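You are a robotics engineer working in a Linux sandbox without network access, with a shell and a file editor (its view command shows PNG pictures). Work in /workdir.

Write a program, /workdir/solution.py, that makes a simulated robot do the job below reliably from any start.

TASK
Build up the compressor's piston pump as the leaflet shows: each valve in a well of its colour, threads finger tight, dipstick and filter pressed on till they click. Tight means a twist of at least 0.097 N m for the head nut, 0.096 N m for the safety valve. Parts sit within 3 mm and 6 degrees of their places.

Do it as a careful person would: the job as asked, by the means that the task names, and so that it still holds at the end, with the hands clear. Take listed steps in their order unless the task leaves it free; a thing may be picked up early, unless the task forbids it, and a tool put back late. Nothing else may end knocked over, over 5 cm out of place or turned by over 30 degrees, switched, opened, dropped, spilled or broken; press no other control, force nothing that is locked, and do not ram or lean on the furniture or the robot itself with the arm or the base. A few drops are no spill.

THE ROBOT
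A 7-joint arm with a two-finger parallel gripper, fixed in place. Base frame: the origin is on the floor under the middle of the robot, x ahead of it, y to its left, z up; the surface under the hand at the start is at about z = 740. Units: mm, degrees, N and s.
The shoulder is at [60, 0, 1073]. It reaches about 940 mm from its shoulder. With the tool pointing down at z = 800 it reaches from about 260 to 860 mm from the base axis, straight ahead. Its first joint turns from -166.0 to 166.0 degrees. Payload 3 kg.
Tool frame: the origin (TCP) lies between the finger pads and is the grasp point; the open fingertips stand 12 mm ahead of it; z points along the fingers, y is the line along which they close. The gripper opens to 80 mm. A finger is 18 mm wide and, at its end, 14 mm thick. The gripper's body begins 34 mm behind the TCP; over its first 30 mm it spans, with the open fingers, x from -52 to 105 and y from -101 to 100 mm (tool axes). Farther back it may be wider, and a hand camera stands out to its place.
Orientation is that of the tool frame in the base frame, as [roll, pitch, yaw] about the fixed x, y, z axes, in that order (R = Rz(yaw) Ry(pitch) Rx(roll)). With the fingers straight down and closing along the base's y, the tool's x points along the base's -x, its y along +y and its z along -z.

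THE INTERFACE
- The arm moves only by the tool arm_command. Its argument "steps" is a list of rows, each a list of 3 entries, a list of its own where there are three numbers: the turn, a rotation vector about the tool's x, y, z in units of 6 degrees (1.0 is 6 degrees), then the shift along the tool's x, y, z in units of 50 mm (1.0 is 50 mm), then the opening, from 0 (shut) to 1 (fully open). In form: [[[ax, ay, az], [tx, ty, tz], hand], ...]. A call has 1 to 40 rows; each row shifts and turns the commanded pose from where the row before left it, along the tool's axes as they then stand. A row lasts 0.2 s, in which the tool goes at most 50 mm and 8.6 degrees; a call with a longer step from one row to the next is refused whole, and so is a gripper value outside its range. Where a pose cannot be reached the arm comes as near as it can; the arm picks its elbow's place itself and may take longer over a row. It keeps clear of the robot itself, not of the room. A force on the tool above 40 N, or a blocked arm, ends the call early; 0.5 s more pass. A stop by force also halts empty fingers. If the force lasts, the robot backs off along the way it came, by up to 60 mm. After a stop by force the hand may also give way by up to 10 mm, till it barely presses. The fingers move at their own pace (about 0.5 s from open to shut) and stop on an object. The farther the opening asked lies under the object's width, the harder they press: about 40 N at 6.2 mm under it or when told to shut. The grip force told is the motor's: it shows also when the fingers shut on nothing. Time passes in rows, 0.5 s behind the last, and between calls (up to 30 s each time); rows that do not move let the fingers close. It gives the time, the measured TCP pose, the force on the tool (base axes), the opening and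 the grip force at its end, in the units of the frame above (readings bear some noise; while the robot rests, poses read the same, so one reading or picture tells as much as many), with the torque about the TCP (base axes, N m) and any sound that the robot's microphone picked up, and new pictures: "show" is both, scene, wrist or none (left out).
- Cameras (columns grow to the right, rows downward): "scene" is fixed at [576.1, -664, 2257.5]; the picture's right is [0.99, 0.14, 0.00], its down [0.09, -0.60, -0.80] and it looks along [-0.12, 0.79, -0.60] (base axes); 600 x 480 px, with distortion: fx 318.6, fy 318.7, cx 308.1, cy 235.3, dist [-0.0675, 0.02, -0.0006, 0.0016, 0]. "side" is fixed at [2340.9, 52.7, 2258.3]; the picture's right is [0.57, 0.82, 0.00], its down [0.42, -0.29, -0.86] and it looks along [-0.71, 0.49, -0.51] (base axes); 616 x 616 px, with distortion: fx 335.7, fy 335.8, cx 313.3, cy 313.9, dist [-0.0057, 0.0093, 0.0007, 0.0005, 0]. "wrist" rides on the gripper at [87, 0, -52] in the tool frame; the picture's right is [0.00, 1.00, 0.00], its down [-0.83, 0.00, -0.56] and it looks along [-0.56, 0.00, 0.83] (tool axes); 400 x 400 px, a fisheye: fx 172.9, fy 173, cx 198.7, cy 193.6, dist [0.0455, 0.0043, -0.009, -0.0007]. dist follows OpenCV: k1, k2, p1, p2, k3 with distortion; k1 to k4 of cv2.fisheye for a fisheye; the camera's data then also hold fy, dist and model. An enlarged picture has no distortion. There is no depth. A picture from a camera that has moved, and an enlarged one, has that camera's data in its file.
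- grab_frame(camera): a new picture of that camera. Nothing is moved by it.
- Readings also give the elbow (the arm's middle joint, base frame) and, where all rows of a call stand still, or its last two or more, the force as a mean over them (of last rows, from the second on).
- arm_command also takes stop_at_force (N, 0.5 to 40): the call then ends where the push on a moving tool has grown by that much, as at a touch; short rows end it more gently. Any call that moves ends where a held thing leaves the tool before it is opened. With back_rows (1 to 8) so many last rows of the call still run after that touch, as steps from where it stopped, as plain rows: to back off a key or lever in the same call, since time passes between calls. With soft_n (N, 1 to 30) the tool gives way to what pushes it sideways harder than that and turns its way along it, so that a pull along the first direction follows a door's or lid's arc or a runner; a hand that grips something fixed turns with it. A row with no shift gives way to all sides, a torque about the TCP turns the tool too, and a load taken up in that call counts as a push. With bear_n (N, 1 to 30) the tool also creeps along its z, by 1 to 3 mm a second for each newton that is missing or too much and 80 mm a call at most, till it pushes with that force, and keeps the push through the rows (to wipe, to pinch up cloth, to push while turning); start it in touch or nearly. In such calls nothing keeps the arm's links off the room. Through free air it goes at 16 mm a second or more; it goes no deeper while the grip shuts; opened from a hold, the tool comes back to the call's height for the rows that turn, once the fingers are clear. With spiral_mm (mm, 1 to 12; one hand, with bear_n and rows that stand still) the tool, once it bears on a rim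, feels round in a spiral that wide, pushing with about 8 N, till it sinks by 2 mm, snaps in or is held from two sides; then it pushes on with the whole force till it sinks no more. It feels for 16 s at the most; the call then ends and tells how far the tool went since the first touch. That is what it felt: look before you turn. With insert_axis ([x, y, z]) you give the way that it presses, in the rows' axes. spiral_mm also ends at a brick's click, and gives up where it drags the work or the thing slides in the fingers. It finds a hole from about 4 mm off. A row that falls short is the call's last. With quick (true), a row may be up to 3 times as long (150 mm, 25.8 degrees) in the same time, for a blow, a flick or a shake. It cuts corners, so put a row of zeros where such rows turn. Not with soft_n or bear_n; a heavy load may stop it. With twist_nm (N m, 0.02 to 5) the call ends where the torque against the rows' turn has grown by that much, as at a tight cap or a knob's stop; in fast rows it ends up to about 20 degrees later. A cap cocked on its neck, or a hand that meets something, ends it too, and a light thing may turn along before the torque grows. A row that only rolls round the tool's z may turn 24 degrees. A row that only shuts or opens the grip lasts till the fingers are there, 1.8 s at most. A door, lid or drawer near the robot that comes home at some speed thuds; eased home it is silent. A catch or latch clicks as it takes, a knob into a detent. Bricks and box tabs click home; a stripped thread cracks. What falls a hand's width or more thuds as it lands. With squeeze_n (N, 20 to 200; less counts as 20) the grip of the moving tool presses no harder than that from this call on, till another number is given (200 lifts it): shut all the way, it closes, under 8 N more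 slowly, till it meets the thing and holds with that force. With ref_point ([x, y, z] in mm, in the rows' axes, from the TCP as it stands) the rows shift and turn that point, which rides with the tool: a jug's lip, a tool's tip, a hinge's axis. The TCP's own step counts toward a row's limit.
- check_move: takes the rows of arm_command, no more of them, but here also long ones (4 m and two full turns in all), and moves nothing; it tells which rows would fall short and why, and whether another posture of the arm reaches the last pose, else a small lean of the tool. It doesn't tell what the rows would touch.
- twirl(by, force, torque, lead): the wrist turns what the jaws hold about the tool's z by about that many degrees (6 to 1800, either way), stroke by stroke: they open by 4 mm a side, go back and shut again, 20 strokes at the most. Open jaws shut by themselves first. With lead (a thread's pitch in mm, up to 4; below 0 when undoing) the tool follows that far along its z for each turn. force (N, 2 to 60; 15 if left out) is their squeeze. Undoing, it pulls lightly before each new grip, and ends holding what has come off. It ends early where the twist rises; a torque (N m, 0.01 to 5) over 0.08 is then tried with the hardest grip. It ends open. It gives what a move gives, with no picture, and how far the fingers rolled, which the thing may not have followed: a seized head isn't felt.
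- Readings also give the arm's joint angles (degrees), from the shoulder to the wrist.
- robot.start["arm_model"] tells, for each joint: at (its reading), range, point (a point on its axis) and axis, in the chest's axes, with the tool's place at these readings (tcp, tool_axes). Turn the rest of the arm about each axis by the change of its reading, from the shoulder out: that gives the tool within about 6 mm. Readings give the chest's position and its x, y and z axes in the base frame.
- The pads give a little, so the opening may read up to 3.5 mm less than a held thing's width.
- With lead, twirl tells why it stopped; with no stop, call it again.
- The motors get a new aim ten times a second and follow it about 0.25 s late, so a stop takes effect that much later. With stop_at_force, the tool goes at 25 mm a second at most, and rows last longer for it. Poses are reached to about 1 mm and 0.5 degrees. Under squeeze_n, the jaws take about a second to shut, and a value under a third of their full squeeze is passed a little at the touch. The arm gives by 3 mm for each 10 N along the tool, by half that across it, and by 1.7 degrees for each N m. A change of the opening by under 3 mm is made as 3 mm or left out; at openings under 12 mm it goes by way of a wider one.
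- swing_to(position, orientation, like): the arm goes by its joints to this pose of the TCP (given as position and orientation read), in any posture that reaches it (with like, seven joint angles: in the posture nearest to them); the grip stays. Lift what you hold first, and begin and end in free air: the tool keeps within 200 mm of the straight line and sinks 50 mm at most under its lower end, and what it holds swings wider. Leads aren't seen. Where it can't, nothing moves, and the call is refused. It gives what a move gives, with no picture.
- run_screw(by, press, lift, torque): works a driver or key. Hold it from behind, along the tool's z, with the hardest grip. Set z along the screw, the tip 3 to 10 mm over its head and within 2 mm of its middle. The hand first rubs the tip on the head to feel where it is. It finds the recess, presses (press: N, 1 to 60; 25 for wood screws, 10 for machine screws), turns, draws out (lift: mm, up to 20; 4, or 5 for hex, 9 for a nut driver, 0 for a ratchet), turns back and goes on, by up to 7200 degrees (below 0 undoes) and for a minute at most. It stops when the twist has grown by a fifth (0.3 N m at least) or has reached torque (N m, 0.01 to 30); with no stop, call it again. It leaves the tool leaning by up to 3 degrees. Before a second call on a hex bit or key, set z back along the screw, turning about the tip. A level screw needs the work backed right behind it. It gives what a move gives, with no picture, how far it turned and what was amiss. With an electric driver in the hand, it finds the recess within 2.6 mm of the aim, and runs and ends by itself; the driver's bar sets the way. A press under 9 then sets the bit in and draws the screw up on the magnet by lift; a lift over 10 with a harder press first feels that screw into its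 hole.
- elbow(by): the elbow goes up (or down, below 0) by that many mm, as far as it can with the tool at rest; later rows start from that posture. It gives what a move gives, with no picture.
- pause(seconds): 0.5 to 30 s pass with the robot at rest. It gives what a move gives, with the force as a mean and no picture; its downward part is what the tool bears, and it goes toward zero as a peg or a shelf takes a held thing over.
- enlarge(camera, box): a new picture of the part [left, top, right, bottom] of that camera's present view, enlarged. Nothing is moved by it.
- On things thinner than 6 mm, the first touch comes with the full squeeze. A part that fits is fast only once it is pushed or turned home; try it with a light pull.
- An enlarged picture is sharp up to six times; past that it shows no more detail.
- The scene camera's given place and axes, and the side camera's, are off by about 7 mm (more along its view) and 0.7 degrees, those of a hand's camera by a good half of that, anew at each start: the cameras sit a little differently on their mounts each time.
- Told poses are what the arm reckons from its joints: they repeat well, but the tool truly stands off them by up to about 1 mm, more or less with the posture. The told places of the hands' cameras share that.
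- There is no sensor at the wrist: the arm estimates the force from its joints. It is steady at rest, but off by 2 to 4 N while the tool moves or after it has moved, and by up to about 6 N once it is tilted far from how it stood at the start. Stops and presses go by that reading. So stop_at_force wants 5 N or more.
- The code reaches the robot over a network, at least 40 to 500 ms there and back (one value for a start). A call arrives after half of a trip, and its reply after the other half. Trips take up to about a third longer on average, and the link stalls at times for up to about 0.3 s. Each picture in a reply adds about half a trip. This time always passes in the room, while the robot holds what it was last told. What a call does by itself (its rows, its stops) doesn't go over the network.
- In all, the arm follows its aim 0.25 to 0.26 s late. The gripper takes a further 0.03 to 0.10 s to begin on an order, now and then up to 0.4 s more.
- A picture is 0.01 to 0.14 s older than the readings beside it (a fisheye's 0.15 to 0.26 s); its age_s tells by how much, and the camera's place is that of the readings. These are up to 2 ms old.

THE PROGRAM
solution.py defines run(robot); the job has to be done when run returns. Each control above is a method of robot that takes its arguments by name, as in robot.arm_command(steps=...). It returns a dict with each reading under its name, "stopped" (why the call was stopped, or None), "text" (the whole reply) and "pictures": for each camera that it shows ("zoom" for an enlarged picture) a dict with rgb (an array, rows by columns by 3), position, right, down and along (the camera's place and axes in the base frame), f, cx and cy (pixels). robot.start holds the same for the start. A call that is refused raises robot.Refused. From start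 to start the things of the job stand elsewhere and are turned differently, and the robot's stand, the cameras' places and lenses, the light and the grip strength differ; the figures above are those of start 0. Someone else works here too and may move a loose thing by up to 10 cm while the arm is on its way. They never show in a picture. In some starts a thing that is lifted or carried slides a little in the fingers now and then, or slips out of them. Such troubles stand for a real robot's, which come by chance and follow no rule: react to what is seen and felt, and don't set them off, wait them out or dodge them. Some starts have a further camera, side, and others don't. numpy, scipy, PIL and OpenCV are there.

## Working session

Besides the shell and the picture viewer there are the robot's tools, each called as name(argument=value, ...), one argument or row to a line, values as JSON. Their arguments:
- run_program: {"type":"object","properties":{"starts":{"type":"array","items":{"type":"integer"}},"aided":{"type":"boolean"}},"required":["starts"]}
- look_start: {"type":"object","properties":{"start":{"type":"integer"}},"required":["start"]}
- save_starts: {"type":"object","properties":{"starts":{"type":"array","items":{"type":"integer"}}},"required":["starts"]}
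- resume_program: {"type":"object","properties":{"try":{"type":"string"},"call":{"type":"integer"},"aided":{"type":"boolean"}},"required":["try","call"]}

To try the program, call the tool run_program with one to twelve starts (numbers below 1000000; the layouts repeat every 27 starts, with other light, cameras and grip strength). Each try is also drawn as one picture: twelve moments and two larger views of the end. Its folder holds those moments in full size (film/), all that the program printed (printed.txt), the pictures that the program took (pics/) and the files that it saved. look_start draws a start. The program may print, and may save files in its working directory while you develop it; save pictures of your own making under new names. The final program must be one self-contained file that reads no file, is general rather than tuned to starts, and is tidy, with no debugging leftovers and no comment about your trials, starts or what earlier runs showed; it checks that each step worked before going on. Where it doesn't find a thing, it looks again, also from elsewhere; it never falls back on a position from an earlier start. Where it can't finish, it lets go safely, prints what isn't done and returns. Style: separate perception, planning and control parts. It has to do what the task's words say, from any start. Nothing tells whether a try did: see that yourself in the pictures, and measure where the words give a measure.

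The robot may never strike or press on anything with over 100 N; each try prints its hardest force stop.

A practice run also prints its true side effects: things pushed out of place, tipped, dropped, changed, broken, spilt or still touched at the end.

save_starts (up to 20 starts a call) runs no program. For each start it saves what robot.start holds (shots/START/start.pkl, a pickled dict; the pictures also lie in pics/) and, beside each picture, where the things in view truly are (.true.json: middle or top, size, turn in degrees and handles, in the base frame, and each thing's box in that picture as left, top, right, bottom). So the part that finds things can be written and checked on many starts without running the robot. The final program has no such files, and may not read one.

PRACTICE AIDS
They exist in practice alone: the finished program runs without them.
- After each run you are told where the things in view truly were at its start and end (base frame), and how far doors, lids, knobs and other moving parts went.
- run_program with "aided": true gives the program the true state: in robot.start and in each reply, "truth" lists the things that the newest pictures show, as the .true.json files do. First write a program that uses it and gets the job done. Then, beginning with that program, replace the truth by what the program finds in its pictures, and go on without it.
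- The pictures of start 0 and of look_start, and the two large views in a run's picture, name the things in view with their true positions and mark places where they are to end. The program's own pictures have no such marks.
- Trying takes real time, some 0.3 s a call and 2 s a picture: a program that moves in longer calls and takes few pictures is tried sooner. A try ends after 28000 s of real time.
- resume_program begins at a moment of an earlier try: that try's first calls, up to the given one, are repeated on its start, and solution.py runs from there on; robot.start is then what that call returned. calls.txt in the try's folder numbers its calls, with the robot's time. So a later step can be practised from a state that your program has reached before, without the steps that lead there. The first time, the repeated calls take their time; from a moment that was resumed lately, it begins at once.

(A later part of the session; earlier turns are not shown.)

```bash
cd /workdir && cat src/a_geometry.py src/b_shapes.py src/c_models.py
```

```text
"""Builds up the compressor's piston pump as its leaflet shows.

The file has five parts: geometry, the models of the parts, perception, planning, control and
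the job itself. Lengths are in mm, angles in degrees and forces in N.
"""
import copy
import functools
import itertools
from dataclasses import dataclass, field

import cv2
import numpy as np
from scipy.ndimage import maximum_filter1d, minimum_filter1d
from scipy.spatial.transform import Rotation

# ======================================================================================
# Geometry
# ======================================================================================

X, Y, Z = np.eye(3)


def turn(vector):
    """The rotation matrix of a rotation vector in degrees."""
    return Rotation.from_rotvec(vector, degrees=True).as_matrix()


def turn_vector(matrix):
    return Rotation.from_matrix(matrix).as_rotvec(degrees=True)


def unit(vector):
    return vector / np.maximum(np.linalg.norm(vector, axis=-1, keepdims=True), 1e-9)


def heading(angle):
    """The level unit vector at this angle from the base's x."""
    return np.array([np.cos(np.radians(angle)), np.sin(np.radians(angle)), 0.0])


def bearing(vector):
    return np.degrees(np.arctan2(vector[1], vector[0]))


def apart(points, point):
    """Distances on the level."""
    return np.linalg.norm((points - point)[..., :2], axis=-1)


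def wrap(angle, period=360.0):
    return (angle + period / 2) % period - period / 2


def swing(start, end):
    """The shortest rotation vector that takes one unit vector to another."""
    normal = np.cross(start, end)
    return unit(normal) * np.degrees(np.arctan2(np.linalg.norm(normal), start @ end))


def fingers_down(azimuth):
    """The tool's axes with the fingers straight down and the hand camera facing that way."""
    return turn(azimuth * Z) @ np.diag([-1.0, 1.0, -1.0])


class Pose:
    """A rigid placement. With @ it places another pose, or points."""

    def __init__(self, position=(0, 0, 0), axes=None):
        self.p = np.array(position, float)
        self.R = np.eye(3) if axes is None else np.array(axes, float)

    @classmethod
    def level(cls, position, yaw):
        return cls(position, turn(yaw * Z))

    def __matmul__(self, other):
        if isinstance(other, Pose):
            return Pose(self.R @ other.p + self.p, self.R @ other.R)
        return np.asarray(other, float) @ self.R.T + self.p

    def inverse(self):
        return Pose(-self.R.T @ self.p, self.R.T)

    def shifted(self, offset):
        """This pose moved along the axes that it is given in."""
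        return Pose(self.p + offset, self.R)

    def nudged(self, step):
        """This pose moved along its own axes (step[:3]) and turned about them (step[3:])."""
        return self @ Pose(step[:3], turn(step[3:]))

    def angle_to(self, other):
        return np.linalg.norm(turn_vector(self.R.T @ other.R))

    @property
    def yaw(self):
        return bearing(self.R[:, 0])

    @property
    def tilt(self):
        return np.degrees(np.arccos(np.clip(self.R[2, 2], -1, 1)))


# ======================================================================================
# Shapes: the room that things take and the edges that they show
# ======================================================================================

BRIGHT, DARK, EITHER = 1, -1, 0  # how the inside of an edge looks against its outside


class Solid:
    """A box, or the upright cylinder that fills it."""

    def __init__(self, low, high, is_round=False):
        low, high = np.minimum(low, high).astype(float), np.maximum(low, high).astype(float)
        self.middle, self.half, self.is_round = (low + high) / 2, (high - low) / 2, is_round

    def hides(self, points, eye):
        """Tells for each point whether this solid stands between it and the eye."""
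        half = np.maximum(self.half - 0.35, 0.05)
        start, ray = points - self.middle, eye - points
        ray = np.where(np.abs(ray) < 1e-9, 1e-9, ray)
        one, other = (-half - start) / ray, (half - start) / ray
        enter, leave = np.minimum(one, other).max(1), np.maximum(one, other).min(1)
        if self.is_round:
            square = (ray[:, :2] ** 2).sum(1)
            nearest = -(ray[:, :2] * start[:, :2]).sum(1) / square
            miss = ((start[:, :2] + nearest[:, None] * ray[:, :2]) ** 2).sum(1)
            chord = np.sqrt(np.maximum(half[0] ** 2 - miss, 0) / square)
            enter, leave = np.maximum(enter, nearest - chord), np.minimum(leave, nearest + chord)
        return np.maximum(enter, 0) < np.minimum(leave, 1)

    def distance(self, points):
        """How far each point lies outside (above 0) or inside (below 0)."""
        offset = points - self.middle
        gap = np.abs(offset) - self.half
        if self.is_round:
            gap = np.c_[np.hypot(offset[:, 0], offset[:, 1]) - self.half[0], gap[:, 2]]
        return np.linalg.norm(np.maximum(gap, 0), axis=1) + np.minimum(gap.max(1), 0)

    def skin(self, spacing):
        """Points all over the surface."""
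        counts = np.maximum(np.ceil(2 * self.half / spacing), 1).astype(int) + 1
        points = np.stack(np.meshgrid(*[np.linspace(-1, 1, n) for n in counts]), -1).reshape(-1, 3)
        points = points[np.abs(points).max(1) == 1]
        if self.is_round:
            points[:, :2] = unit(points[:, :2]) * np.abs(points[:, :2]).max(1, keepdims=True)
        return self.middle + points * self.half


def block(length, width, bottom, top, x=0.0, y=0.0):
    return Solid((x - length / 2, y - width / 2, bottom), (x + length / 2, y + width / 2, top))


def post(radius, bottom, top, x=0.0, y=0.0):
    return Solid((x - radius, y - radius, bottom), (x + radius, y + radius, top), is_round=True)


def segment(start, end, look=EITHER, spacing=2.0):
    """Samples of a straight edge: rows of point, direction and look. Its inside is to the left."""
    start, end = np.array(start, float), np.array(end, float)
    count = max(3, int(np.linalg.norm(end - start) / spacing))
    along = (np.arange(count)[:, None] + 0.5) / count
    return np.c_[start + along * (end - start), np.tile([*unit(end - start), look], (count, 1))]


def ring(radius, z, look=EITHER, x=0.0, y=0.0):
    """Samples of a level circle."""
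    angles = np.linspace(0, 2 * np.pi, int(16 + 2.5 * radius), endpoint=False)
    cos, sin, one = np.cos(angles), np.sin(angles), np.ones_like(angles)
    return np.c_[x + radius * cos, y + radius * sin, z * one, -sin, cos, 0 * one, look * one]


def polygon(corners, z, look=EITHER, cut=0.0, spacing=2.0):
    """Samples of a level polygon's sides, less a cut at each corner."""
    corners = np.c_[corners, np.full(len(corners), z)]
    return np.vstack([segment(a + cut * unit(b - a), b - cut * unit(b - a), look, spacing)
                      for a, b in zip(corners, np.roll(corners, -1, 0))])


def rectangle(length, width, z, look=EITHER, cut=0.5, x=0.0, y=0.0):
    corners = np.array([(1, 1), (-1, 1), (-1, -1), (1, -1)]) * (length / 2, width / 2) + (x, y)
    return polygon(corners, z, look, cut, spacing=2.5)


def hexagon(across_flats, z, look=EITHER):
    corners = [heading(a)[:2] * across_flats / np.sqrt(3) for a in range(0, 360, 60)]
    return polygon(corners, z, look, cut=0.6, spacing=0.8)


def ridges(across_flats, bottom, top):
    """Samples of the six upright edges of a hexagon."""
    corners = [heading(angle) * across_flats / np.sqrt(3) for angle in range(0, 360, 60)]
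    return np.vstack([segment(c + bottom * Z, c + top * Z, spacing=1.5) for c in corners])


class Shape:
    """Solids, the edges on them, and the posts among them whose flanks show as edges too."""

    def __init__(self, solids, edges=(), flanks=()):
        self.solids, self.flanks = list(solids), list(flanks)
        self.edges = np.vstack([np.zeros((0, 7)), *edges])
        self.low = np.min([solid.middle - solid.half for solid in self.solids], axis=0)
        self.high = np.max([solid.middle + solid.half for solid in self.solids], axis=0)
        self.radius = np.linalg.norm(np.maximum(-self.low, self.high))

    def edges_from(self, eye):
        edges = [self.edges]
        for flank in self.flanks:
            toward = (eye - flank.middle) * (1, 1, 0)
            angle = np.degrees(np.arccos(min(1.0, flank.half[0] / np.linalg.norm(toward))))
            for side in (1, -1):
                middle = flank.middle + flank.half[0] * heading(bearing(toward) + side * angle)
                reach = side * (flank.half[2] - 0.5) * Z
                edges.append(segment(middle - reach, middle + reach, spacing=1.0))
        return np.vstack(edges)

    def skin(self, spacing):
        return np.vstack([solid.skin(spacing) for solid in self.solids])


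@dataclass(eq=False)
class Body:
    """A shape at a place."""
    shape: Shape
    pose: Pose

    def hides(self, points, eye):
        local = self.pose.inverse()
        points, eye = local @ points, local @ eye
        return np.any([solid.hides(points, eye) for solid in self.shape.solids], axis=0)

    def distance(self, points):
        points = self.pose.inverse() @ points
        return np.min([solid.distance(points) for solid in self.shape.solids], axis=0)

    def room(self, points, enough):
        """The least distance to any of these points, counted no farther than is enough."""
        local = self.pose.inverse() @ points
        near = np.all((local > self.shape.low - enough) & (local < self.shape.high + enough), axis=1)
        return min(enough, self.distance(points[near]).min()) if near.any() else enough

    def corners(self):
        return self.pose @ self.shape.skin(np.inf)

    @property
    def middle(self):
        return self.pose @ ((self.shape.low + self.shape.high) / 2)

    @property
    def bottom(self):
        """The height of the lowest point."""
        up = self.pose.R[2]
        return self.pose.p[2] + min(
            up @ solid.middle - abs(up[2]) * solid.half[2]
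            - np.linalg.norm(up[:2] * solid.half[:2], 2 if solid.is_round else 1)
            for solid in self.shape.solids)


# ======================================================================================
# Models: the hand, the pump and its parts
# ======================================================================================

SHOULDER = np.array([60.0, 0.0, 1073.0])
FINGERTIP = 12.0  # how far the fingertips stand ahead of the TCP
FULL_OPENING = 80.0
PALM = [Solid((-13, -97, -34), (13, 97, -37)), Solid((-17, -101, -37), (17, 101, -44)),
        Solid((-20, -102, -44), (20, 102, -64)),
        Solid((-25, -100, -64), (25, 100, -90)), Solid((-31, -98, -90), (31, 104, -116)),
        Solid((-52, -17, -45), (-20, 17, -84)), Solid((-38, -88, -116), (38, 100, -150)),
        post(46, -230, -116)]
CAMERA = [Body(Shape([block(25, 26, -12.5, 12.5)]), Pose((92.5, 0, -68), turn(-34 * Y))),
          Body(Shape([block(60, 10, -5, 5)]), Pose((54, 0, -85), turn(-20 * Y)))]
# In the wrist's frame z is the axis of the sixth joint, and x points along the forearm.
WRIST_SKIN = np.vstack([post(50, -46, 128).skin(8), Solid((0, -35, 55), (170, 35, 122)).skin(10),
                        post(56, 120, 330).skin(12)[:, ::-1]])


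def hand_shape(opening):
    """The hand in the tool's frame. Its edges are those of the dark pads on the light fingers."""
    solids, edges = [], []
    for side in (1, -1):
        def across(y):
            return side * (opening / 2 + y)
        solids += [Solid((-9, across(0), -6), (9, across(14), FINGERTIP)),
                   Solid((-10, across(8.5), -15), (10, across(20), -6)),
                   Solid((-10.5, across(12), -34), (10.5, across(26), -15))]
        for start, end, look in (((8.75, across(9.37), -5), (8.75, across(9.37), 9), DARK),
                                 ((-6.7, across(8.2), -6), (5.7, across(8.2), -6), DARK),
                                 ((8.75, across(8.4), -6), (8.75, across(2), -6), EITHER),
                                 ((-8.8, across(1), -6), (-8.8, across(7.4), -6), EITHER),
                                 ((8.75, across(13), 9.05), (8.75, across(1), 9.05), EITHER)):
            edges.append(segment(*(start, end)[::side], look, spacing=0.8))
    return Shape(solids + PALM, edges)


@functools.lru_cache
def hand_skin(opening):
    """Points all over the hand and its camera, in the tool's frame."""
    return np.vstack([solid.skin(7 if solid in PALM else 3) for solid in hand_shape(opening).solids]
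                     + [body.pose @ body.shape.skin(4) for body in CAMERA])


# The pump's frame: the origin is the middle of the deck, x points at the dipstick's hole.
# A part's frame has the pump's axes when it is fitted, and its origin in its underside.
DECK_HEIGHT = 112.0
STUDS = [(56.0, -19.0), (-51.0, 19.0), (-56.0, -19.0), (51.0, 19.0)]
STUD_TOP = 48.8
OIL_HOLE = (97.3, 0.0, -56.7)
WELLS = [(x, y) for y in (12.5, -12.5) for x in (20.0, -20.0)]
BOSS, SPIGOT = 24.0, -17.0


def slab(height, edges, solids=()):
    """One of the layers that go over the four studs."""
    holes = [ring(4.3, height, DARK, x, y) for x, y in STUDS]
    if height > 5:
        edges = [*edges, rectangle(132.2, 56.3, 0, cut=9), *[ring(4.3, 0, EITHER, x, y) for x, y in STUDS]]
    return Shape([block(132, 56, 0, height), *solids],
                 [rectangle(132.2, 56.3, height, cut=9), *holes, *edges])


def turned(posts, edges, solids=()):
    """A part made of posts, given as radius, bottom and top, one upon the other."""
    posts = [post(*sizes) for sizes in posts]
    return Shape([*posts, *solids], edges, flanks=posts)


PUMP = Shape(
    [block(132, 56, -8, -0.7), block(138, 66, -47, -8), block(150, 76, -105.5, -47),
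     block(245, 125, -DECK_HEIGHT, -105.5), block(36, 42, -105.5, OIL_HOLE[2], x=93.5),
     block(34, 60, -105.5, -56, x=-92), block(34, 44, -105.5, -42, x=-92),
     block(22, 10, -105.5, -76, 48, -42),
     *[post(8, -105.5, -100, x, y) for x in (-108, 108) for y in (-49, 49)],
     *[post(4, 0, STUD_TOP - 1.3, x, y) for x, y in STUDS]],
    [rectangle(132.2, 56.3, -0.7, cut=10), ring(5.9, OIL_HOLE[2], DARK, x=OIL_HOLE[0]),
     *[ring(17.9, -0.7, DARK, x) for x in (-20, 20)],
     *[ring(2.7, STUD_TOP, EITHER, x, y) for x, y in STUDS]])
COPPER_GASKET = slab(1.5, [ring(17.7, 1.5, EITHER, x) for x in (-20, 20)])
HEAD_GASKET = slab(1.5, [rectangle(67.5, 22.3, 1.5, EITHER, 2, y=y) for y in (-12.7, 12.7)])
VALVE_PLATE = slab(10, [*[ring(11, 10, DARK, x, y) for x, y in WELLS],
                        *[rectangle(9.8, 11.8, 10, EITHER, 1, 1.9 * x, y) for x, y in WELLS]])
HEAD = slab(26, [ring(9.8, 39.2, EITHER, BOSS), ring(5.15, 39.2, DARK, BOSS),
                 ring(4.25, 54.2, DARK, SPIGOT), ring(5.7, 54.2, EITHER, SPIGOT)],
            [post(10, 26, 39.2, BOSS), post(12, 26, 41.5, SPIGOT), post(7, 41.5, 53.5, SPIGOT)])
VALVE = turned([(10, 0, 5.8), (8.5, 5.8, 13.5)],
               [ring(9.15, 0), ring(10, 0.3), ring(10, 5.8), ring(8.5, 5.8), ring(8.5, 13.5), ring(2.65, 15.05)])
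NUT = Shape([post(6.5, 0, 10)],
            [hexagon(12.7, 0), hexagon(12.15, 10), ridges(12.7, 1, 9), ring(4.3, 10, DARK),
             ring(5.2, 0), ring(4.27, 0.3)])
NUT_OUTSIDE = Shape(NUT.solids, [hexagon(12.15, 0), hexagon(12.15, 10), ridges(12.7, 1, 9)])
COUNTERSINK = Shape(NUT.solids, [ring(5.2, 0)])  # only the nut's underside has it
SAFETY_VALVE = turned([(6.45, 22, 37.8), (3.4, 37.8, 43.5)],
                      [hexagon(17, 10), hexagon(17, 21.8), ridges(17, 11, 21), ring(6.45, 37.8),
                       ring(3.3, 44)], [post(5, 0, 10), post(8.5, 10, 21.8)])
DIPSTICK = turned([(1.85, -35, -11), (5.15, -7.5, 0), (10, 0, 4.1), (7, 4.1, 38)],
                  [ring(1, -35.8), ring(3, -10.8), ring(10, 0), ring(10, 4.1), ring(7, 38), ring(5.1, 40)])
FILTER_BASE = Shape([post(25, 0, 4.3), post(21.9, 4.3, 10.7), post(9, 4.3, 18)],
                    [ring(25, 0), ring(25, 4.3), ring(21.9, 10.7), ring(20, 10.7, DARK),
                     ring(9, 18, BRIGHT), ring(7.2, 18, DARK), ring(7.2, 0)])
ELEMENT = turned([(18, 0, 22)], [ring(18, 0), ring(18, 22, BRIGHT), ring(10.65, 22, DARK), ring(10.65, 0)])
COVER = turned([(24.9, 0, 28)],
               [ring(24.8, 0), ring(23, 0), ring(25, 28), ring(16, 28.3, BRIGHT), ring(11.8, 28.3, DARK)])
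BLOCK = Shape([block(48, 116, 0, 40, y=30)], [rectangle(47, 115, z, cut=4, y=30) for z in (0, 40)])
UNSEEN = Shape([post(2, -60, 1)])  # something that a fingertip has met
GASKET_REST = Shape([block(14, 96, -14, -0.5, x) for x in (-43, 43)])
LEAFLET = Shape([*[block(436, 206 - 11 * k, 22 * k, 22 * k + 22, y=97 + 5.5 * k) for k in range(12)],
                 block(1500, 20, 0, 450, y=200)])  # with the bench's backboard behind it
```

```bash
cd /workdir && cat src/c_q_kinds.py src/d_perception.py
```

```text
# A paint's tone is how much pinker, warmer and brighter than the bench it looks, in logarithms.
PAINTS = {"shade": (0.0, 0.07, -0.5), "mint": (-0.09, -0.08, 0.7), "copper": (0.16, 0.58, 0.4),
          "wood": (0.19, 0.3, 0.1), "brass": (0.0, 0.55, 0.25), "yellow": (-0.2, 0.7, 0.5),
          "straw": (0.0, 0.3, 0.5), "blue": (0.28, -0.4, 0.2), "red": (0.63, 0.45, 0.08),
          "light": (0.21, 0.03, 0.95), "grey": (0.21, 0.03, 0.35), "dusky": (0.21, 0.02, -0.1),
          "dark": (0.21, 0.04, -1.0), "bore": (0.03, 0.4, -0.9)}
ROUND = 0.0  # the period of a thing that is the same after any turn


def dots(xs, ys, z):
    return np.array([(x, y, z) for x in xs for y in ys], float)


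def circle(radius, z):
    return np.array([radius * heading(angle) + z * Z for angle in range(0, 360, 30)])


class Look:
    """How a thing looks in one posture, in a level frame on what bears it.

    Its coats are paints, each with the points that have it; the first tells most. The points
    around it show the bench. It looks the same after a turn by period.
    """

    def __init__(self, resting, period, coats, around):
        self.resting, self.period, self.around = resting, period, around
        self.points = np.vstack([points for _, points in coats])
        self.paints = [paint for paint, points in coats for _ in points]
        self.size = np.ptp(self.points[:, :2], axis=0).max()


def look_from_above(shape, coats, resting, period):
    """The look of a shape with these coats: a paint all over, and then paints within solids."""
    body = Body(shape, resting)
    corners = resting @ shape.skin(3)
    low, high = corners.min(0), corners.max(0)
    spacing, gap = min(10, np.sqrt(np.prod((high - low)[:2]) / 90)), 3 + min(high[2] - low[2], 30) / 3
    counts = np.ceil((np.maximum(-low, high)[:2] + gap) / spacing) + 1
    points = dots(*[np.arange(-count, count + 1) * spacing for count in counts], high[2] + 1)
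    for _ in range(40):
        points[:, 2] = np.maximum(points[:, 2] - body.distance(points), low[2] - 5)
    hit = body.distance(points) < 0.2
    apart = np.linalg.norm(points[:, None, :2] - corners[:, :2], axis=2).min(1)
    around = points[~hit & (apart > gap) & (apart < gap + spacing)] * (1, 1, 0) + min(high[2] / 2, 15) * Z
    for azimuth in range(0, 360, 90):
        hit &= ~body.hides(points, 1000 * Z + 350 * heading(azimuth))
    paints = np.where(hit, coats[0], None)
    for paint, solid in coats[1:]:
        paints[hit & (solid.distance(resting.inverse() @ points) < 0.3)] = paint

    def inmost_first(has_it):
        depths = np.linalg.norm(points[has_it, None, :2] - points[~has_it, :2], axis=2).min(1)
        return points[has_it][np.argsort(-depths)]
    order = sorted(dict.fromkeys(paints[hit]), key=lambda paint: -np.sum(paints == paint)
                   * np.linalg.norm(np.multiply(PAINTS[paint], (2, 1, 0.2))) ** 2)
    return Look(resting, period, [(paint, inmost_first(paints == paint)) for paint in order], around)


@dataclass(eq=False)
class Kind:
    """A sort of thing. It has its first look at the start, and any of them after a fall."""
    name: str
    shape: Shape
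    looks: list
    count: int = 1
    period: float = 360.0  # it is the same after this turn about its axis
    lies: bool = False  # it cannot be stood on the bench


def painted(name, shape, coats, tilts=(0,), count=1, period=ROUND, first=(), lies=False):
    """A kind whose looks follow from its coats, one for each tilt at which it comes to rest."""
    looks = list(first)
    for tilt in tilts:
        axes = turn(tilt * (X if period == 360 else Y)) @ turn(30 * Z if period == 60 else 0 * Z)
        skin = Pose(axes=axes) @ shape.skin(3)
        resting = Pose(-np.r_[(skin.min(0) + skin.max(0))[:2] / 2, skin[:, 2].min()], axes)
        looks.append(look_from_above(shape, coats, resting, 360 if tilt % 180 else period))
    return Kind(name, shape, looks, count, period, lies)


def gasket_kind(name, shape, paint, openings):
    coats = [paint, *STUD_HOLES, *[("shade", opening) for opening in openings]]
    on_its_rest = look_from_above(shape, coats, Pose(14 * Z), 360)
    return painted(name, shape, coats, period=360, first=[on_its_rest])


def leaflet_look(side):
    """One lower corner of the leaflet."""
    along, rise = side * np.arange(204, 0, -25), np.array([(0, 0.53 * z, z) for z in (10, 30, 50)])
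    return Look(Pose(), 360, [("grey", dots(along, [3], 6)), ("grey", rise + side * 205 * X)],
                np.vstack([dots(along, [-9], 0), *[rise + side * x * X for x in (222, 232, 242)]]))


STUD_HOLES = [("shade", post(4, -1, 27, x, y)) for x, y in STUDS]
PUMP_KIND = Kind("pump", PUMP, [look_from_above(PUMP, [
    "grey", ("dark", block(140, 68, -47, -7)), ("red", block(224, 90, -100, -47.5)),
    ("dark", block(34, 62, -100, -40, x=-92)), ("dark", post(5.9, -60, -50, OIL_HOLE[0])),
    ("light", block(134, 58, -2, 50))], Pose(DECK_HEIGHT * Z), 360)])
LEAFLET_KIND = Kind("leaflet", LEAFLET, [leaflet_look(1), leaflet_look(-1)])
BLOCK_LOOK = look_from_above(BLOCK, ["wood"], Pose(), 360)
COPPER_KIND = gasket_kind("copper gasket", COPPER_GASKET, "copper", [post(17.7, -1, 3, x) for x in (-20, 20)])
MINT_KIND = gasket_kind("head gasket", HEAD_GASKET, "mint", [block(67, 22, -1, 3, y=y) for y in (-12.7, 12.7)])
GASKET_KINDS = [COPPER_KIND, MINT_KIND]
PLATE_KIND = painted("valve plate", VALVE_PLATE, [
    "light", *STUD_HOLES, *[("blue" if y > 0 else "red", mark) for x, y in WELLS
                            for mark in (post(11, 4, 11, x, y), block(10, 12, 9, 11, 1.9 * x, y))]],
    (0, 180), period=360)
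HEAD_KIND = painted("cylinder head", HEAD, [
    "light", *STUD_HOLES, ("bore", post(5, 30, 60, BOSS)), ("bore", post(4, 30, 60, SPIGOT))],
    (0, 90, -90, 127, -127), period=360)
VALVE_KINDS = {colour: painted(f"{colour} valve", VALVE, [
    "light", (colour, post(9, 6.3, 14)), ("light", post(2.5, 13, 14))], (0, 101, 180), count=2)
    for colour in ("blue", "red")}
NUT_KIND = painted("head nut", NUT, ["brass", ("bore", post(3.6, -1, 11))], (0, 90, 180), count=4, period=60)
SAFETY_KIND = painted("safety valve", SAFETY_VALVE, ["brass", ("red", post(4, 38.4, 45))], (0, 90), period=60, first=[
    Look(Pose(31 * Z), ROUND, [("brass", np.outer(range(66, 44, -2), Z)), ("brass", circle(6, 50)),
                               ("red", circle(1.5, 74)), ("wood", circle(18, 40))], circle(55, 30))], lies=True)
DIPSTICK_KIND = painted("dipstick", DIPSTICK, ["yellow", ("light", post(3, -40, -11.5))], (95, 0), lies=True)
BASE_KIND = painted("filter base", FILTER_BASE, ["dark"], (0, 180))
ELEMENT_KIND = painted("filter element", ELEMENT, [
    "light", ("straw", post(19, 2, 20)), ("bore", post(10.3, -1, 23))], (0, 90))
COVER_KIND = painted("filter cover", COVER, [
    "dark", ("dusky", post(26, 27, 29)), ("light", post(16, 27, 29)), ("dusky", post(11.8, 27, 29))],
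    (0, 90, 180))
BENCH_KINDS = [LEAFLET_KIND, COPPER_KIND, MINT_KIND, PLATE_KIND, HEAD_KIND, SAFETY_KIND, COVER_KIND,
               BASE_KIND, ELEMENT_KIND, DIPSTICK_KIND, *VALVE_KINDS.values(), NUT_KIND]


# ======================================================================================
# Perception
# ======================================================================================

class Picture:
    """An undistorted picture from the hand camera, with the hand as it stood then."""

    def __init__(self, data, tool, mount, opening):
        self.rgb = data["rgb"]
        self.focal, self.centre = data["f"], np.array([data["cx"], data["cy"]])
        self.tool, self.camera = tool, tool @ mount
        self.hand = Body(hand_shape(opening), tool)
        self.smooth = cv2.GaussianBlur(self.rgb.astype(np.float32), (0, 0), 0.7)

    def pixels(self, points):
        """Where points that are given in the camera's frame show."""
        return self.focal * points[..., :2] / np.maximum(points[..., 2:], 1.0) + self.centre

    def project(self, points):
        return self.pixels(self.camera.inverse() @ points)

    def contains(self, pixels, margin=3):
        size = np.array(self.rgb.shape[1::-1])
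        return np.all((pixels > margin) & (pixels < size - 1 - margin), axis=-1)

    def shows(self, points, bodies=()):
        """Tells for each point whether it is in view, past the hand and these bodies."""
        seen = self.contains(self.project(points))
        is_hand = any(body.shape is self.hand.shape for body in bodies)
        for body in bodies if is_hand else (self.hand, *bodies):
            seen &= ~body.hides(points, self.camera.p)
        return seen

    def on_level(self, pixels, z):
        """The points at this height that show at these pixels."""
        rays = np.c_[(pixels - self.centre) / self.focal, np.ones(len(pixels))] @ self.camera.R.T
        return self.camera.p + rays * (z - self.camera.p[2]) / np.minimum(rays[:, 2:], -1e-3)


def sample(image, pixels):
    """An image's values at a table of pixels."""
    pixels = pixels.astype(np.float32)
    return cv2.remap(image, pixels[..., 0], pixels[..., 1], cv2.INTER_LINEAR,
                     borderMode=cv2.BORDER_REPLICATE)


class Sight:
    """The edges of one body that one picture should show, and where it does show them.

    The edges are kept in a frame that moves with the body; placements are that frame's.
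    """

    def __init__(self, picture, body, others=(), frame=None):
        self.picture = picture
        edges = body.shape.edges_from(body.pose.inverse() @ picture.camera.p)
        edges = edges[picture.shows(body.pose @ edges[:, :3], [body, *others])]
        inner = Pose() if frame is None else frame.inverse() @ body.pose
        self.edges = np.c_[inner @ edges[:, :3], edges[:, 3:6] @ inner.R.T, edges[:, 6]]
        self.found = np.zeros(len(edges), bool)
        self.spots = self.normals = np.zeros((len(edges), 2))
        self.reach = 0.0

    def trace(self, placement):
        """The edges' pixels and inward normals, for a body so placed in the camera's frame."""
        pixels = self.picture.pixels(placement @ self.edges[:, :3])
        ahead = self.picture.pixels(placement @ (self.edges[:, :3] + 0.1 * self.edges[:, 3:6]))
        return pixels, unit(ahead - pixels)[:, ::-1] * (1, -1)

    def scores(self, placement, steps, slack):
        """How well the edges match, to within a slack in mm, after each of these nudges."""
        turns = placement.R @ turn(steps[:, 3:])
        edges = self.edges[::1 + len(self.edges) // 150]
        points = np.einsum("hij,nj->hni", turns, edges[:, :3]) + (placement @ steps[:, None, :3])
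        pixels = self.picture.pixels(points)
        ahead = self.picture.pixels(points + np.einsum("hij,nj->hni", turns, edges[:, 3:6]))
        width = max(1.5, slack * self.picture.focal / np.median(points[..., 2]))
        across = width * unit(ahead - pixels)[..., ::-1] * (1, -1)
        step = (sample(self.picture.smooth, pixels + across)
                - sample(self.picture.smooth, pixels - across))
        strength = np.sqrt((step ** 2).mean(2)) * (step.sum(2) * edges[:, 6] >= 0)
        return (strength ** 2 / (strength ** 2 + 15 ** 2) * self.picture.contains(pixels)).mean(1)

    def search(self, placement, reach):
        """Looks across each edge, this many mm each way, for a step in colour."""
        pixels, self.normals = self.trace(placement)
        depth = np.median((placement @ self.edges[:, :3])[:, 2])
        self.reach = float(np.clip(reach * self.picture.focal / depth, 2.5, 30))
        offsets = np.arange(-self.reach, self.reach + 0.1, 0.5)
        lines = pixels[:, None] + offsets[:, None] * self.normals[:, None]
        beside = self.normals[:, None, ::-1] * (1, -1)
        profiles = np.mean([sample(self.picture.smooth, lines + k * beside) for k in (-1, 0, 1)], 0)
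        steps, offsets = profiles[:, 2:] - profiles[:, :-2], offsets[1:-1]
        strength = np.sqrt((steps ** 2).mean(2)) * (steps.sum(2) * self.edges[:, 6:] >= 0)
        before, here, after = strength[:, :-2], strength[:, 1:-1], strength[:, 2:]
        peaks = here * ((here >= before) & (here >= after))
        best = np.argmax(np.sqrt(peaks) * np.exp(-(offsets[1:-1] / self.reach) ** 2), axis=1)
        before, here, after, peak = (a[np.arange(len(best)), best]
                                     for a in (before, here, after, peaks))
        fine = np.clip((before - after) / np.minimum(before - 2 * here + after, -1e-6), -2, 2) / 4
        self.spots = pixels + (offsets[best + 1] + fine)[:, None] * self.normals
        self.found = (peak > 2.5) & self.picture.contains(self.spots)

    def errors(self, placement):
        """How many pixels each edge lies off the step that was found for it."""
        pixels = self.picture.pixels(placement @ self.edges[:, :3])
        return ((pixels - self.spots) * self.normals).sum(1)[self.found]


def fit_edges(sights, placements, spread, reaches):
    """Finds the numbers for which placements(numbers) lays each sight's edges on its picture.

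    The numbers are expected within about the spread of zero; a spread of zero fixes one.
    Returns them, and for each sight the share of its edges that then agree with the picture.
    """
    spread = np.array(spread, float)
    free, numbers = np.flatnonzero(spread), np.zeros(len(spread))
    used = [i for i, sight in enumerate(sights) if len(sight.edges) > 5]
    if not used:
        return numbers, np.zeros(len(sights))

    def errors(values):
        placed = placements(values)
        return np.concatenate([sights[i].errors(placed[i]) for i in used])

    for reach in reaches:
        placed = placements(numbers)
        for i in used:
            sights[i].search(placed[i], reach)
        scale = np.concatenate([np.full(sights[i].found.sum(), max(0.6, sights[i].reach / 5))
                                for i in used])
        now = errors(numbers)
        slopes = np.array([errors(numbers + 0.01 * step) - now
                           for step in np.eye(len(spread))[free]]).T / 0.01
        change, prior = np.zeros(len(free)), 1 / spread[free] ** 2
        for _ in range(6):
            weighted = slopes.T / (1 + ((now + slopes @ change) / scale) ** 2) / (4 * scale) ** 2
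            change = -np.linalg.solve(weighted @ slopes + np.diag(prior),
                                      weighted @ now + prior * numbers[free])
        numbers[free] += change
    agreement = np.zeros(len(sights))
    for i in used:
        off = np.abs(sights[i].errors(placements(numbers)[i]))
        agreement[i] = (off < max(1.0, sights[i].reach / 3)).sum() / len(sights[i].edges)
    return numbers, agreement


def refine(body, pictures, spread, others=(), frame=None):
    """Moves a body a little, along and about a frame's axes or its own, to match the pictures.

    Returns its pose and the share of its edges that agree.
    """
    frame = frame or body.pose
    inner = frame.inverse() @ body.pose
    for reaches in ((3, 2, 1.2), (0.8, 0.5)):
        sights = [Sight(picture, Body(body.shape, frame @ inner), others, frame)
                  for picture in pictures]
        views = [picture.camera.inverse() @ frame for picture in pictures]
        step, agreement = fit_edges(sights, lambda s: [view.nudged(s) for view in views],
                                    spread, reaches)
        frame = frame.nudged(step)
    return frame @ inner, np.average(agreement, weights=[len(s.edges) + 1e-9 for s in sights])


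def locate(body, pictures, spread, others=(), frame=None, slack=1.2):
    """Like refine, for a body that may be anywhere within the spread."""
    frame = frame or body.pose
    sights = [Sight(picture, body, others, frame) for picture in pictures]
    sights = [sight for sight in sights if len(sight.edges) > 5]
    if not sights:
        return body.pose, 0.0
    steps = np.random.default_rng(0).uniform(-1, 1, (3000, 6)) * spread
    steps[0], steps[1:500] = 0, steps[1:500] / 3
    scores = sum(sight.scores(sight.picture.camera.inverse() @ frame, steps, slack)
                 for sight in sights)
    fits = []
    for _ in range(4):
        step = steps[np.argmax(scores)]
        scores[np.all(np.abs(steps - step) <= np.array(spread) / 4, axis=1)] = 0
        moved = frame.nudged(step)
        guess = Body(body.shape, moved @ frame.inverse() @ body.pose)
        fits.append(refine(guess, pictures, spread, others, moved))
    return max(fits, key=lambda fit: fit[1])


def rough_mount(picture):
    """Where the hand camera sits, to about a millimetre, from a picture of the fingers."""
    hand, agreement = locate(picture.hand, [picture], (9, 9, 24, 0, 0, 0), frame=picture.camera)
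    return hand.inverse() @ picture.camera, agreement


def calibrate(mount, pump, finger_pictures, pump_pictures):
    """Finds how the hand camera truly sits, and the pump's pose, from pictures of both."""
    for reaches in ((3, 2, 2), (2, 1.2, 0.7, 0.5, 0.5)):
        for picture in finger_pictures + pump_pictures:
            picture.camera = picture.tool @ mount
        sights = [Sight(picture, Body(PUMP, pump)) for picture in pump_pictures]
        sights += [Sight(picture, picture.hand) for picture in finger_pictures]

        def placements(numbers):
            camera, placed = mount.nudged(numbers[:6]), pump.nudged(numbers[6:12])
            sags = numbers[12:].reshape(-1, 3)
            return ([(picture.tool.shifted(sag) @ camera).inverse() @ placed
                     for picture, sag in zip(pump_pictures, sags)]
                    + [camera.inverse()] * len(finger_pictures))

        spread = [6, 6, 6, 1, 1, 1, 8, 8, 8, 0, 0, 4] + [0.3] * 3 * len(pump_pictures)
        numbers, agreement = fit_edges(sights, placements, spread, reaches)
        mount, pump = mount.nudged(numbers[:6]), pump.nudged(numbers[6:12])
    return mount, pump, agreement
```

```bash
cd /workdir && cat src/d_spot.py src/d_z_scene.py
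```

```text
def tones_of(colours):
    """How pink, how warm and how bright colours are, with the camera's soft highlights undone."""
    red, green, blue = np.moveaxis(np.log(0.03 - np.log(1 - np.float32(colours) / 290)), -1, 0)
    return np.stack([(red + blue) / 2 - green, (red - blue) / 2, (red + green + blue) / 3], -1)


def bench_colour(pictures):
    colours = np.vstack([picture.smooth[::4, ::4].reshape(-1, 3) for picture in pictures])
    pinkness = tones_of(colours)[:, 0]
    return np.median(colours[pinkness < np.percentile(pinkness, 10) + 0.06], axis=0)


def power(table):
    return np.einsum("hnc,hnc->h", table, table) / table.shape[1]


class View:
    """A picture in tones, taken against the bench as it is lit round each place."""

    WEIGHTS = np.float32([2.0, 1.0, 0.4])

    def __init__(self, picture, bench, level):
        self.picture = picture
        size = picture.rgb.shape[1::-1]
        small = cv2.resize(picture.smooth, None, fx=0.25, fy=0.25, interpolation=cv2.INTER_AREA)
        grid = np.mgrid[2:size[1]:4, 2:size[0]:4][::-1].transpose(1, 2, 0)
        clear = ~picture.hand.hides(picture.on_level(grid.reshape(-1, 2), 0), picture.camera.p)
        clear = np.float32(clear.reshape(grid.shape[:2]))
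        off = np.abs(tones_of(small) - tones_of(bench))
        is_bench = (clear * (off[..., 0] < 0.1) * (off[..., 1] < 0.3))[..., None]
        share = cv2.GaussianBlur(is_bench, (0, 0), 6)[..., None]
        filling = (cv2.GaussianBlur(small * is_bench, (0, 0), 6) + 0.02 * bench) / (share + 0.02)
        width = 2 * int(min(15 * picture.focal / (picture.camera.p[2] - level), 49)) + 1
        light = cv2.medianBlur(np.uint8(np.where(is_bench, small, filling)), width)
        self.clear = np.float32(cv2.resize(clear, size) > 0.9)
        self.tones = ((tones_of(picture.smooth) - cv2.resize(tones_of(light), size))
                      * self.WEIGHTS * self.clear[..., None])
        self.bare = self.clear * (np.linalg.norm(self.tones * (1, 1, 0.4), axis=2) < 0.2).astype(np.float32)

    def at(self, image, points):
        """One of this view's images at a table of points; zero where they are out of view."""
        pixels = self.picture.project(points).astype(np.float32)
        return cv2.remap(image, pixels[..., 0], pixels[..., 1], cv2.INTER_LINEAR)

    def likeness(self, look, positions, axes, stride=1):
        """How well a look fits, up to 1, with its frame at each of these positions and axes."""
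        wanted = np.float32([PAINTS[paint] for paint in look.paints[::stride]]) * self.WEIGHTS
        points, around = (positions[:, None] + points[::stride] @ axes.transpose(0, 2, 1)
                          for points in (look.points, look.around))
        seen, beside = self.at(self.tones, points), self.at(self.tones, around)
        strength = (wanted ** 2).sum() / len(wanted)
        shared = np.einsum("hnc,nc->h", seen, wanted) / len(wanted)
        clutter = (np.maximum(beside @ unit(wanted[0]), 0) ** 2).mean(1) + 0.1 * power(beside)
        clutter += strength * (1 - self.at(self.clear, around).mean(1))
        cosine = shared / np.sqrt(strength * (power(seen) + clutter) + 1e-9)
        return cosine * np.interp(shared / strength, (0, 0.5, 1.8, 4), (0, 1, 1, 0))

    def match(self, look, places, level, stride=1):
        """The likeness of a look at each of these places: rows of x, y and yaw."""
        positions = np.c_[places[:, :2], np.full(len(places), level)]
        return self.likeness(look, positions, turn(np.outer(places[:, 2], Z)), stride)

    def spot(self, look, level, count=3, wanted=None):
        """Where a look shows at this level: likenesses and poses. Places may be limited by a test."""
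        rng, tone = np.random.default_rng(0), PAINTS[look.paints[0]] * self.WEIGHTS
        along = self.tones @ unit(tone)
        pixels = np.argwhere((along > 0.35 * np.linalg.norm(tone))
                             & (along > 0.75 * np.linalg.norm(self.tones, axis=2)))[:, ::-1]
        anchors = self.picture.on_level(pixels, level + look.points[0, 2])
        cell = np.clip(look.size / 15, 1.3, 6)
        anchors = anchors[np.unique(np.round(anchors[:, :2] / cell) @ (1, 1e5), return_index=True)[1]]
        if wanted:
            anchors = anchors[wanted(anchors)]
        yaws = np.arange(0, look.period if look.period > 60 else 1, np.clip(1200 / look.size, 3, 20))
        anchors = rng.permutation(anchors)[:30000 // len(yaws)]
        places = np.vstack([np.c_[(anchors - turn(yaw * Z) @ look.points[0])[:, :2],
                                  np.full(len(anchors), yaw)] for yaw in yaws])
        if not len(places):
            return []
        rough = self.match(look, places, level, stride=1 + len(look.points) // 20)
        places = places[np.argsort(-rough)[:1000]]
        scores, found = self.match(look, places, level), []
        while len(found) < count and scores.max() > 0.35:
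            best = places[np.argmax(scores)]
            scores[np.hypot(*(places - best)[:, :2].T) < max(look.size / 2, 10)] = 0
            for spread in (1.0, 0.5, 0.25):
                steps = rng.normal(0, spread, (120, 3)) * (cell, cell, 500 / look.size * (len(yaws) > 1))
                near = self.match(look, best + steps, level)
                best = best + steps[np.argsort(near)[-8:]].mean(0)
            found.append((near.max(), Pose.level((*best[:2], level), best[2]) @ look.resting))
        return sorted(found, key=lambda item: -item[0])


def likeness_in(views, look, pose):
    """How well a thing with this pose has this look in these views."""
    frame = pose @ look.resting.inverse()
    return np.mean([view.likeness(look, frame.p[None], frame.R[None])[0] for view in views])


def settle(views, look, pose):
    """The pose near this one, lifted and tilted as need be, in which a look fits all views best."""
    rng, frame = np.random.default_rng(0), pose @ look.resting.inverse()
    spread = np.array([5, 5, 8, 12, 12, 12])
    mean, scatter = np.zeros(6), np.diag(spread ** 2)
    for _ in range(8):
        steps = rng.multivariate_normal(mean, scatter, 300)
        scores = sum(view.likeness(look, frame.p + steps[:, :3], turn(steps[:, 3:]) @ frame.R)
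                     for view in views) - 0.01 * ((steps / spread) ** 2).sum(1)
        best = steps[np.argsort(scores)[-30:]]
        mean, scatter = best.mean(0), 1.5 * np.cov(best.T)
    return Pose(frame.p + mean[:3], turn(mean[3:]) @ frame.R) @ look.resting


@dataclass(eq=False)
class Thing(Body):
    kind: Kind

    def measure(self, pictures, reach, yaw, others, tilt=0.0):
        """Fits the thing's edges, on the level unless it may tilt. Returns pose and agreement."""
        if self.kind.period == ROUND and abs(self.pose.R[2, 2]) > 0.99:
            yaw = 0
        return locate(self, pictures, (reach, reach, tilt / 3, tilt, tilt, yaw), others, Pose(self.middle))

    def check_ends(self, pictures):
        """Turns a nut's pose over if these close pictures show its countersink at the other end."""
        if self.kind is not NUT_KIND:
            return False
        pose = refine(Body(NUT_OUTSIDE, self.pose), pictures, (0.5, 0.5, 0.5, 3, 3, 3))[0]
        over, vote = Pose(10 * Z, turn(180 * X)), 0.0
        for picture, (end, sign) in itertools.product(pictures, ((pose, -1), (pose @ over, 1))):
            sight = Sight(picture, Body(COUNTERSINK, end))
            if len(sight.edges) > 20 and unit(picture.camera.p - end.p) @ end.R[:, 2] < -0.3:
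                vote += sign * (sight.scores(picture.camera.inverse() @ end, np.zeros((1, 6)), 0.25)[0] - 0.5)
        if vote > 0.1:
            self.pose = self.pose @ over
        return vote > 0.1


def make_out(kind, looks, views, level, near, others):
    """How well a thing of this kind fits these views near a point, and the thing as it fits best.

    In one view it is taken to rest at the level; in several it may also lean, or lie higher.
    """
    pictures, is_free, rated = [view.picture for view in views], len(views) > 1, []
    for look in looks:
        reach = look.size / 2 + 20
        for _, seen in views[0].spot(look, level, 1, lambda points: apart(points, near) < reach):
            frame = seen @ look.resting.inverse()
            for yaw in (0, 180) if look.period == 360 else (0,):
                guess = frame @ Pose.level((0, 0, 0), yaw) @ look.resting
                thing = Thing(kind.shape, settle(views, look, guess) if is_free else guess, kind)
                spin = 30 if look.period == 60 else max(5, 250 / look.size)
                thing.pose, agreement = thing.measure(pictures, 3, spin, others, tilt=6 * is_free)
                if thing.middle[2] > level - 4.5:
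                    rated.append((agreement * likeness_in(views, look, thing.pose), thing))
    return max(rated, key=lambda pair: pair[0], default=(0.0, None))


def block_under(valve, view, level):
    """The drilled block in which a safety valve stands, turned as a view shows it."""
    places = dots([valve.pose.p[0]], [valve.pose.p[1]], 0) + np.outer(range(0, 360, 6), Z)
    scores, rated = view.match(BLOCK_LOOK, places, level), []
    for place in places[np.argsort(-scores)[:8]]:
        guess = Body(BLOCK, Pose.level((*place[:2], level), place[2]))
        pose, agreement = refine(guess, [view.picture], (2, 2, 0, 0, 0, 3), [valve])
        rated.append((agreement * likeness_in([view], BLOCK_LOOK, pose), pose))
    return Body(BLOCK, max(rated, key=lambda pair: pair[0])[1])


class Scene:
    """What is known to be where. Its maps have the robot in their middle."""

    CELL, SIZE = 2.5, 1000

    def __init__(self):
        self.level = 740.0  # the bench's top
        self.colour = None  # the bench's colour
        self.bench = np.zeros((self.SIZE, self.SIZE), np.uint8)  # where the bench has been seen
        self.pump = None
        self.fixtures = [Body(Shape([post(115, 0, 1200)]), Pose(SHOULDER * (1, 1, 0)))]
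        self.loose, self.fitted = [], []
        self.strayed = set()  # the kinds of which a thing has fallen or been moved

    def bodies(self, without=None):
        return [body for body in self.fixtures + self.loose + self.fitted if body is not without]

    def of_kind(self, kind):
        return [thing for thing in self.loose if thing.kind is kind]

    def lacks(self, kind):
        return sum(thing.kind is kind for thing in self.loose + self.fitted) < kind.count

    def covers(self, points, eye):
        """Tells for each point whether a known body stands there, or between it and the eye."""
        return np.any([body.hides(points, eye) for body in self.bodies()], axis=0)

    def knows(self, thing, eye):
        """Whether a known thing of the same kind is in line with this one, as seen from the eye."""
        ray = unit(eye - thing.middle)
        return any(other.kind is thing.kind and np.linalg.norm(np.cross(other.middle - thing.middle, ray)) < 9
                   for other in self.loose + self.fitted)

    def displaced_by(self, thing):
        return [other for other in self.loose if thing.distance(other.middle[None])[0] < 0]

    def add(self, thing):
        """Takes in a thing, in place of any that were mere spots on it or that it has knocked away."""
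        for other in self.displaced_by(thing):
            self.loose.remove(other)
            if thing.kind in self.strayed:
                self.strayed.add(other.kind)
        self.loose.append(thing)
        if thing.kind in GASKET_KINDS and thing.pose.tilt < 3 and abs(thing.bottom - self.level - 14) < 3:
            self.fixtures.append(Body(GASKET_REST, thing.pose))

    def forget(self, thing):
        self.loose.remove(thing)
        self.strayed.add(thing.kind)

    def replace(self, shape, *bodies):
        """Puts these fixtures in place of those that have this shape."""
        self.fixtures = [body for body in self.fixtures if body.shape is not shape] + list(bodies)

    def room(self, points, enough, without=None):
        """The least distance from any body to any of these points, up to what is enough."""
        low, high = points.min(0) - enough, points.max(0) + enough
        return min((body.room(points, enough) for body in self.bodies(without)
                    if np.linalg.norm(body.pose.p - np.clip(body.pose.p, low, high)) < body.shape.radius),
                   default=enough)

    def cells(self, points):
        return points[:, :2] / self.CELL + self.SIZE / 2

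    def map_bench(self, view):
        pixels = view.picture.centre + dots((-90, 90), (-90, 90), 0)[:, :2]
        cells = self.cells(view.picture.on_level(pixels, self.level))
        warp = cv2.getPerspectiveTransform(np.float32(pixels), np.float32(cells))
        bare = cv2.erode(np.uint8(view.bare), np.ones((5, 5)))
        self.bench |= cv2.warpPerspective(bare, warp, self.bench.shape, flags=cv2.INTER_NEAREST)


class Relief:
    """Maps of a scene: how high things stand, each made wider by a margin, and the free bench."""

    def __init__(self, scene, without, margin=0.0):
        self.scene, self.heights = scene, np.full(scene.bench.shape, scene.level, np.float32)
        outlines = [body.pose @ solid.skin(8 if solid.is_round else np.inf)
                    for body in scene.bodies(without) for solid in body.shape.solids]
        for points in sorted(outlines, key=lambda points: points[:, 2].max()):
            hull = cv2.convexHull(np.int32(np.round(scene.cells(points))))
            cv2.fillConvexPoly(self.heights, hull, points[:, 2].max())
        is_empty = self.heights < scene.level + 0.5
        bench = cv2.morphologyEx(scene.bench | ~is_empty, cv2.MORPH_CLOSE, np.ones((35, 35)))
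        self.free = cv2.distanceTransform(bench * is_empty, cv2.DIST_L2, 3) * scene.CELL
        width = 2 * round(margin / scene.CELL) + 1
        self.heights = cv2.dilate(self.heights, cv2.getStructuringElement(cv2.MORPH_ELLIPSE, (width, width)))

    def read(self, table, points):
        columns, rows = np.int32(np.clip(np.round(self.scene.cells(points)), 0, self.scene.SIZE - 1)).T
        return table[rows, columns]

    def room(self, points):
        """How far the bare bench extends round each point."""
        return self.read(self.free, points)

    def depth(self, points):
        """How far these points have to be lifted till all are clear."""
        return np.max(self.read(self.heights, points) - points[:, 2])
```

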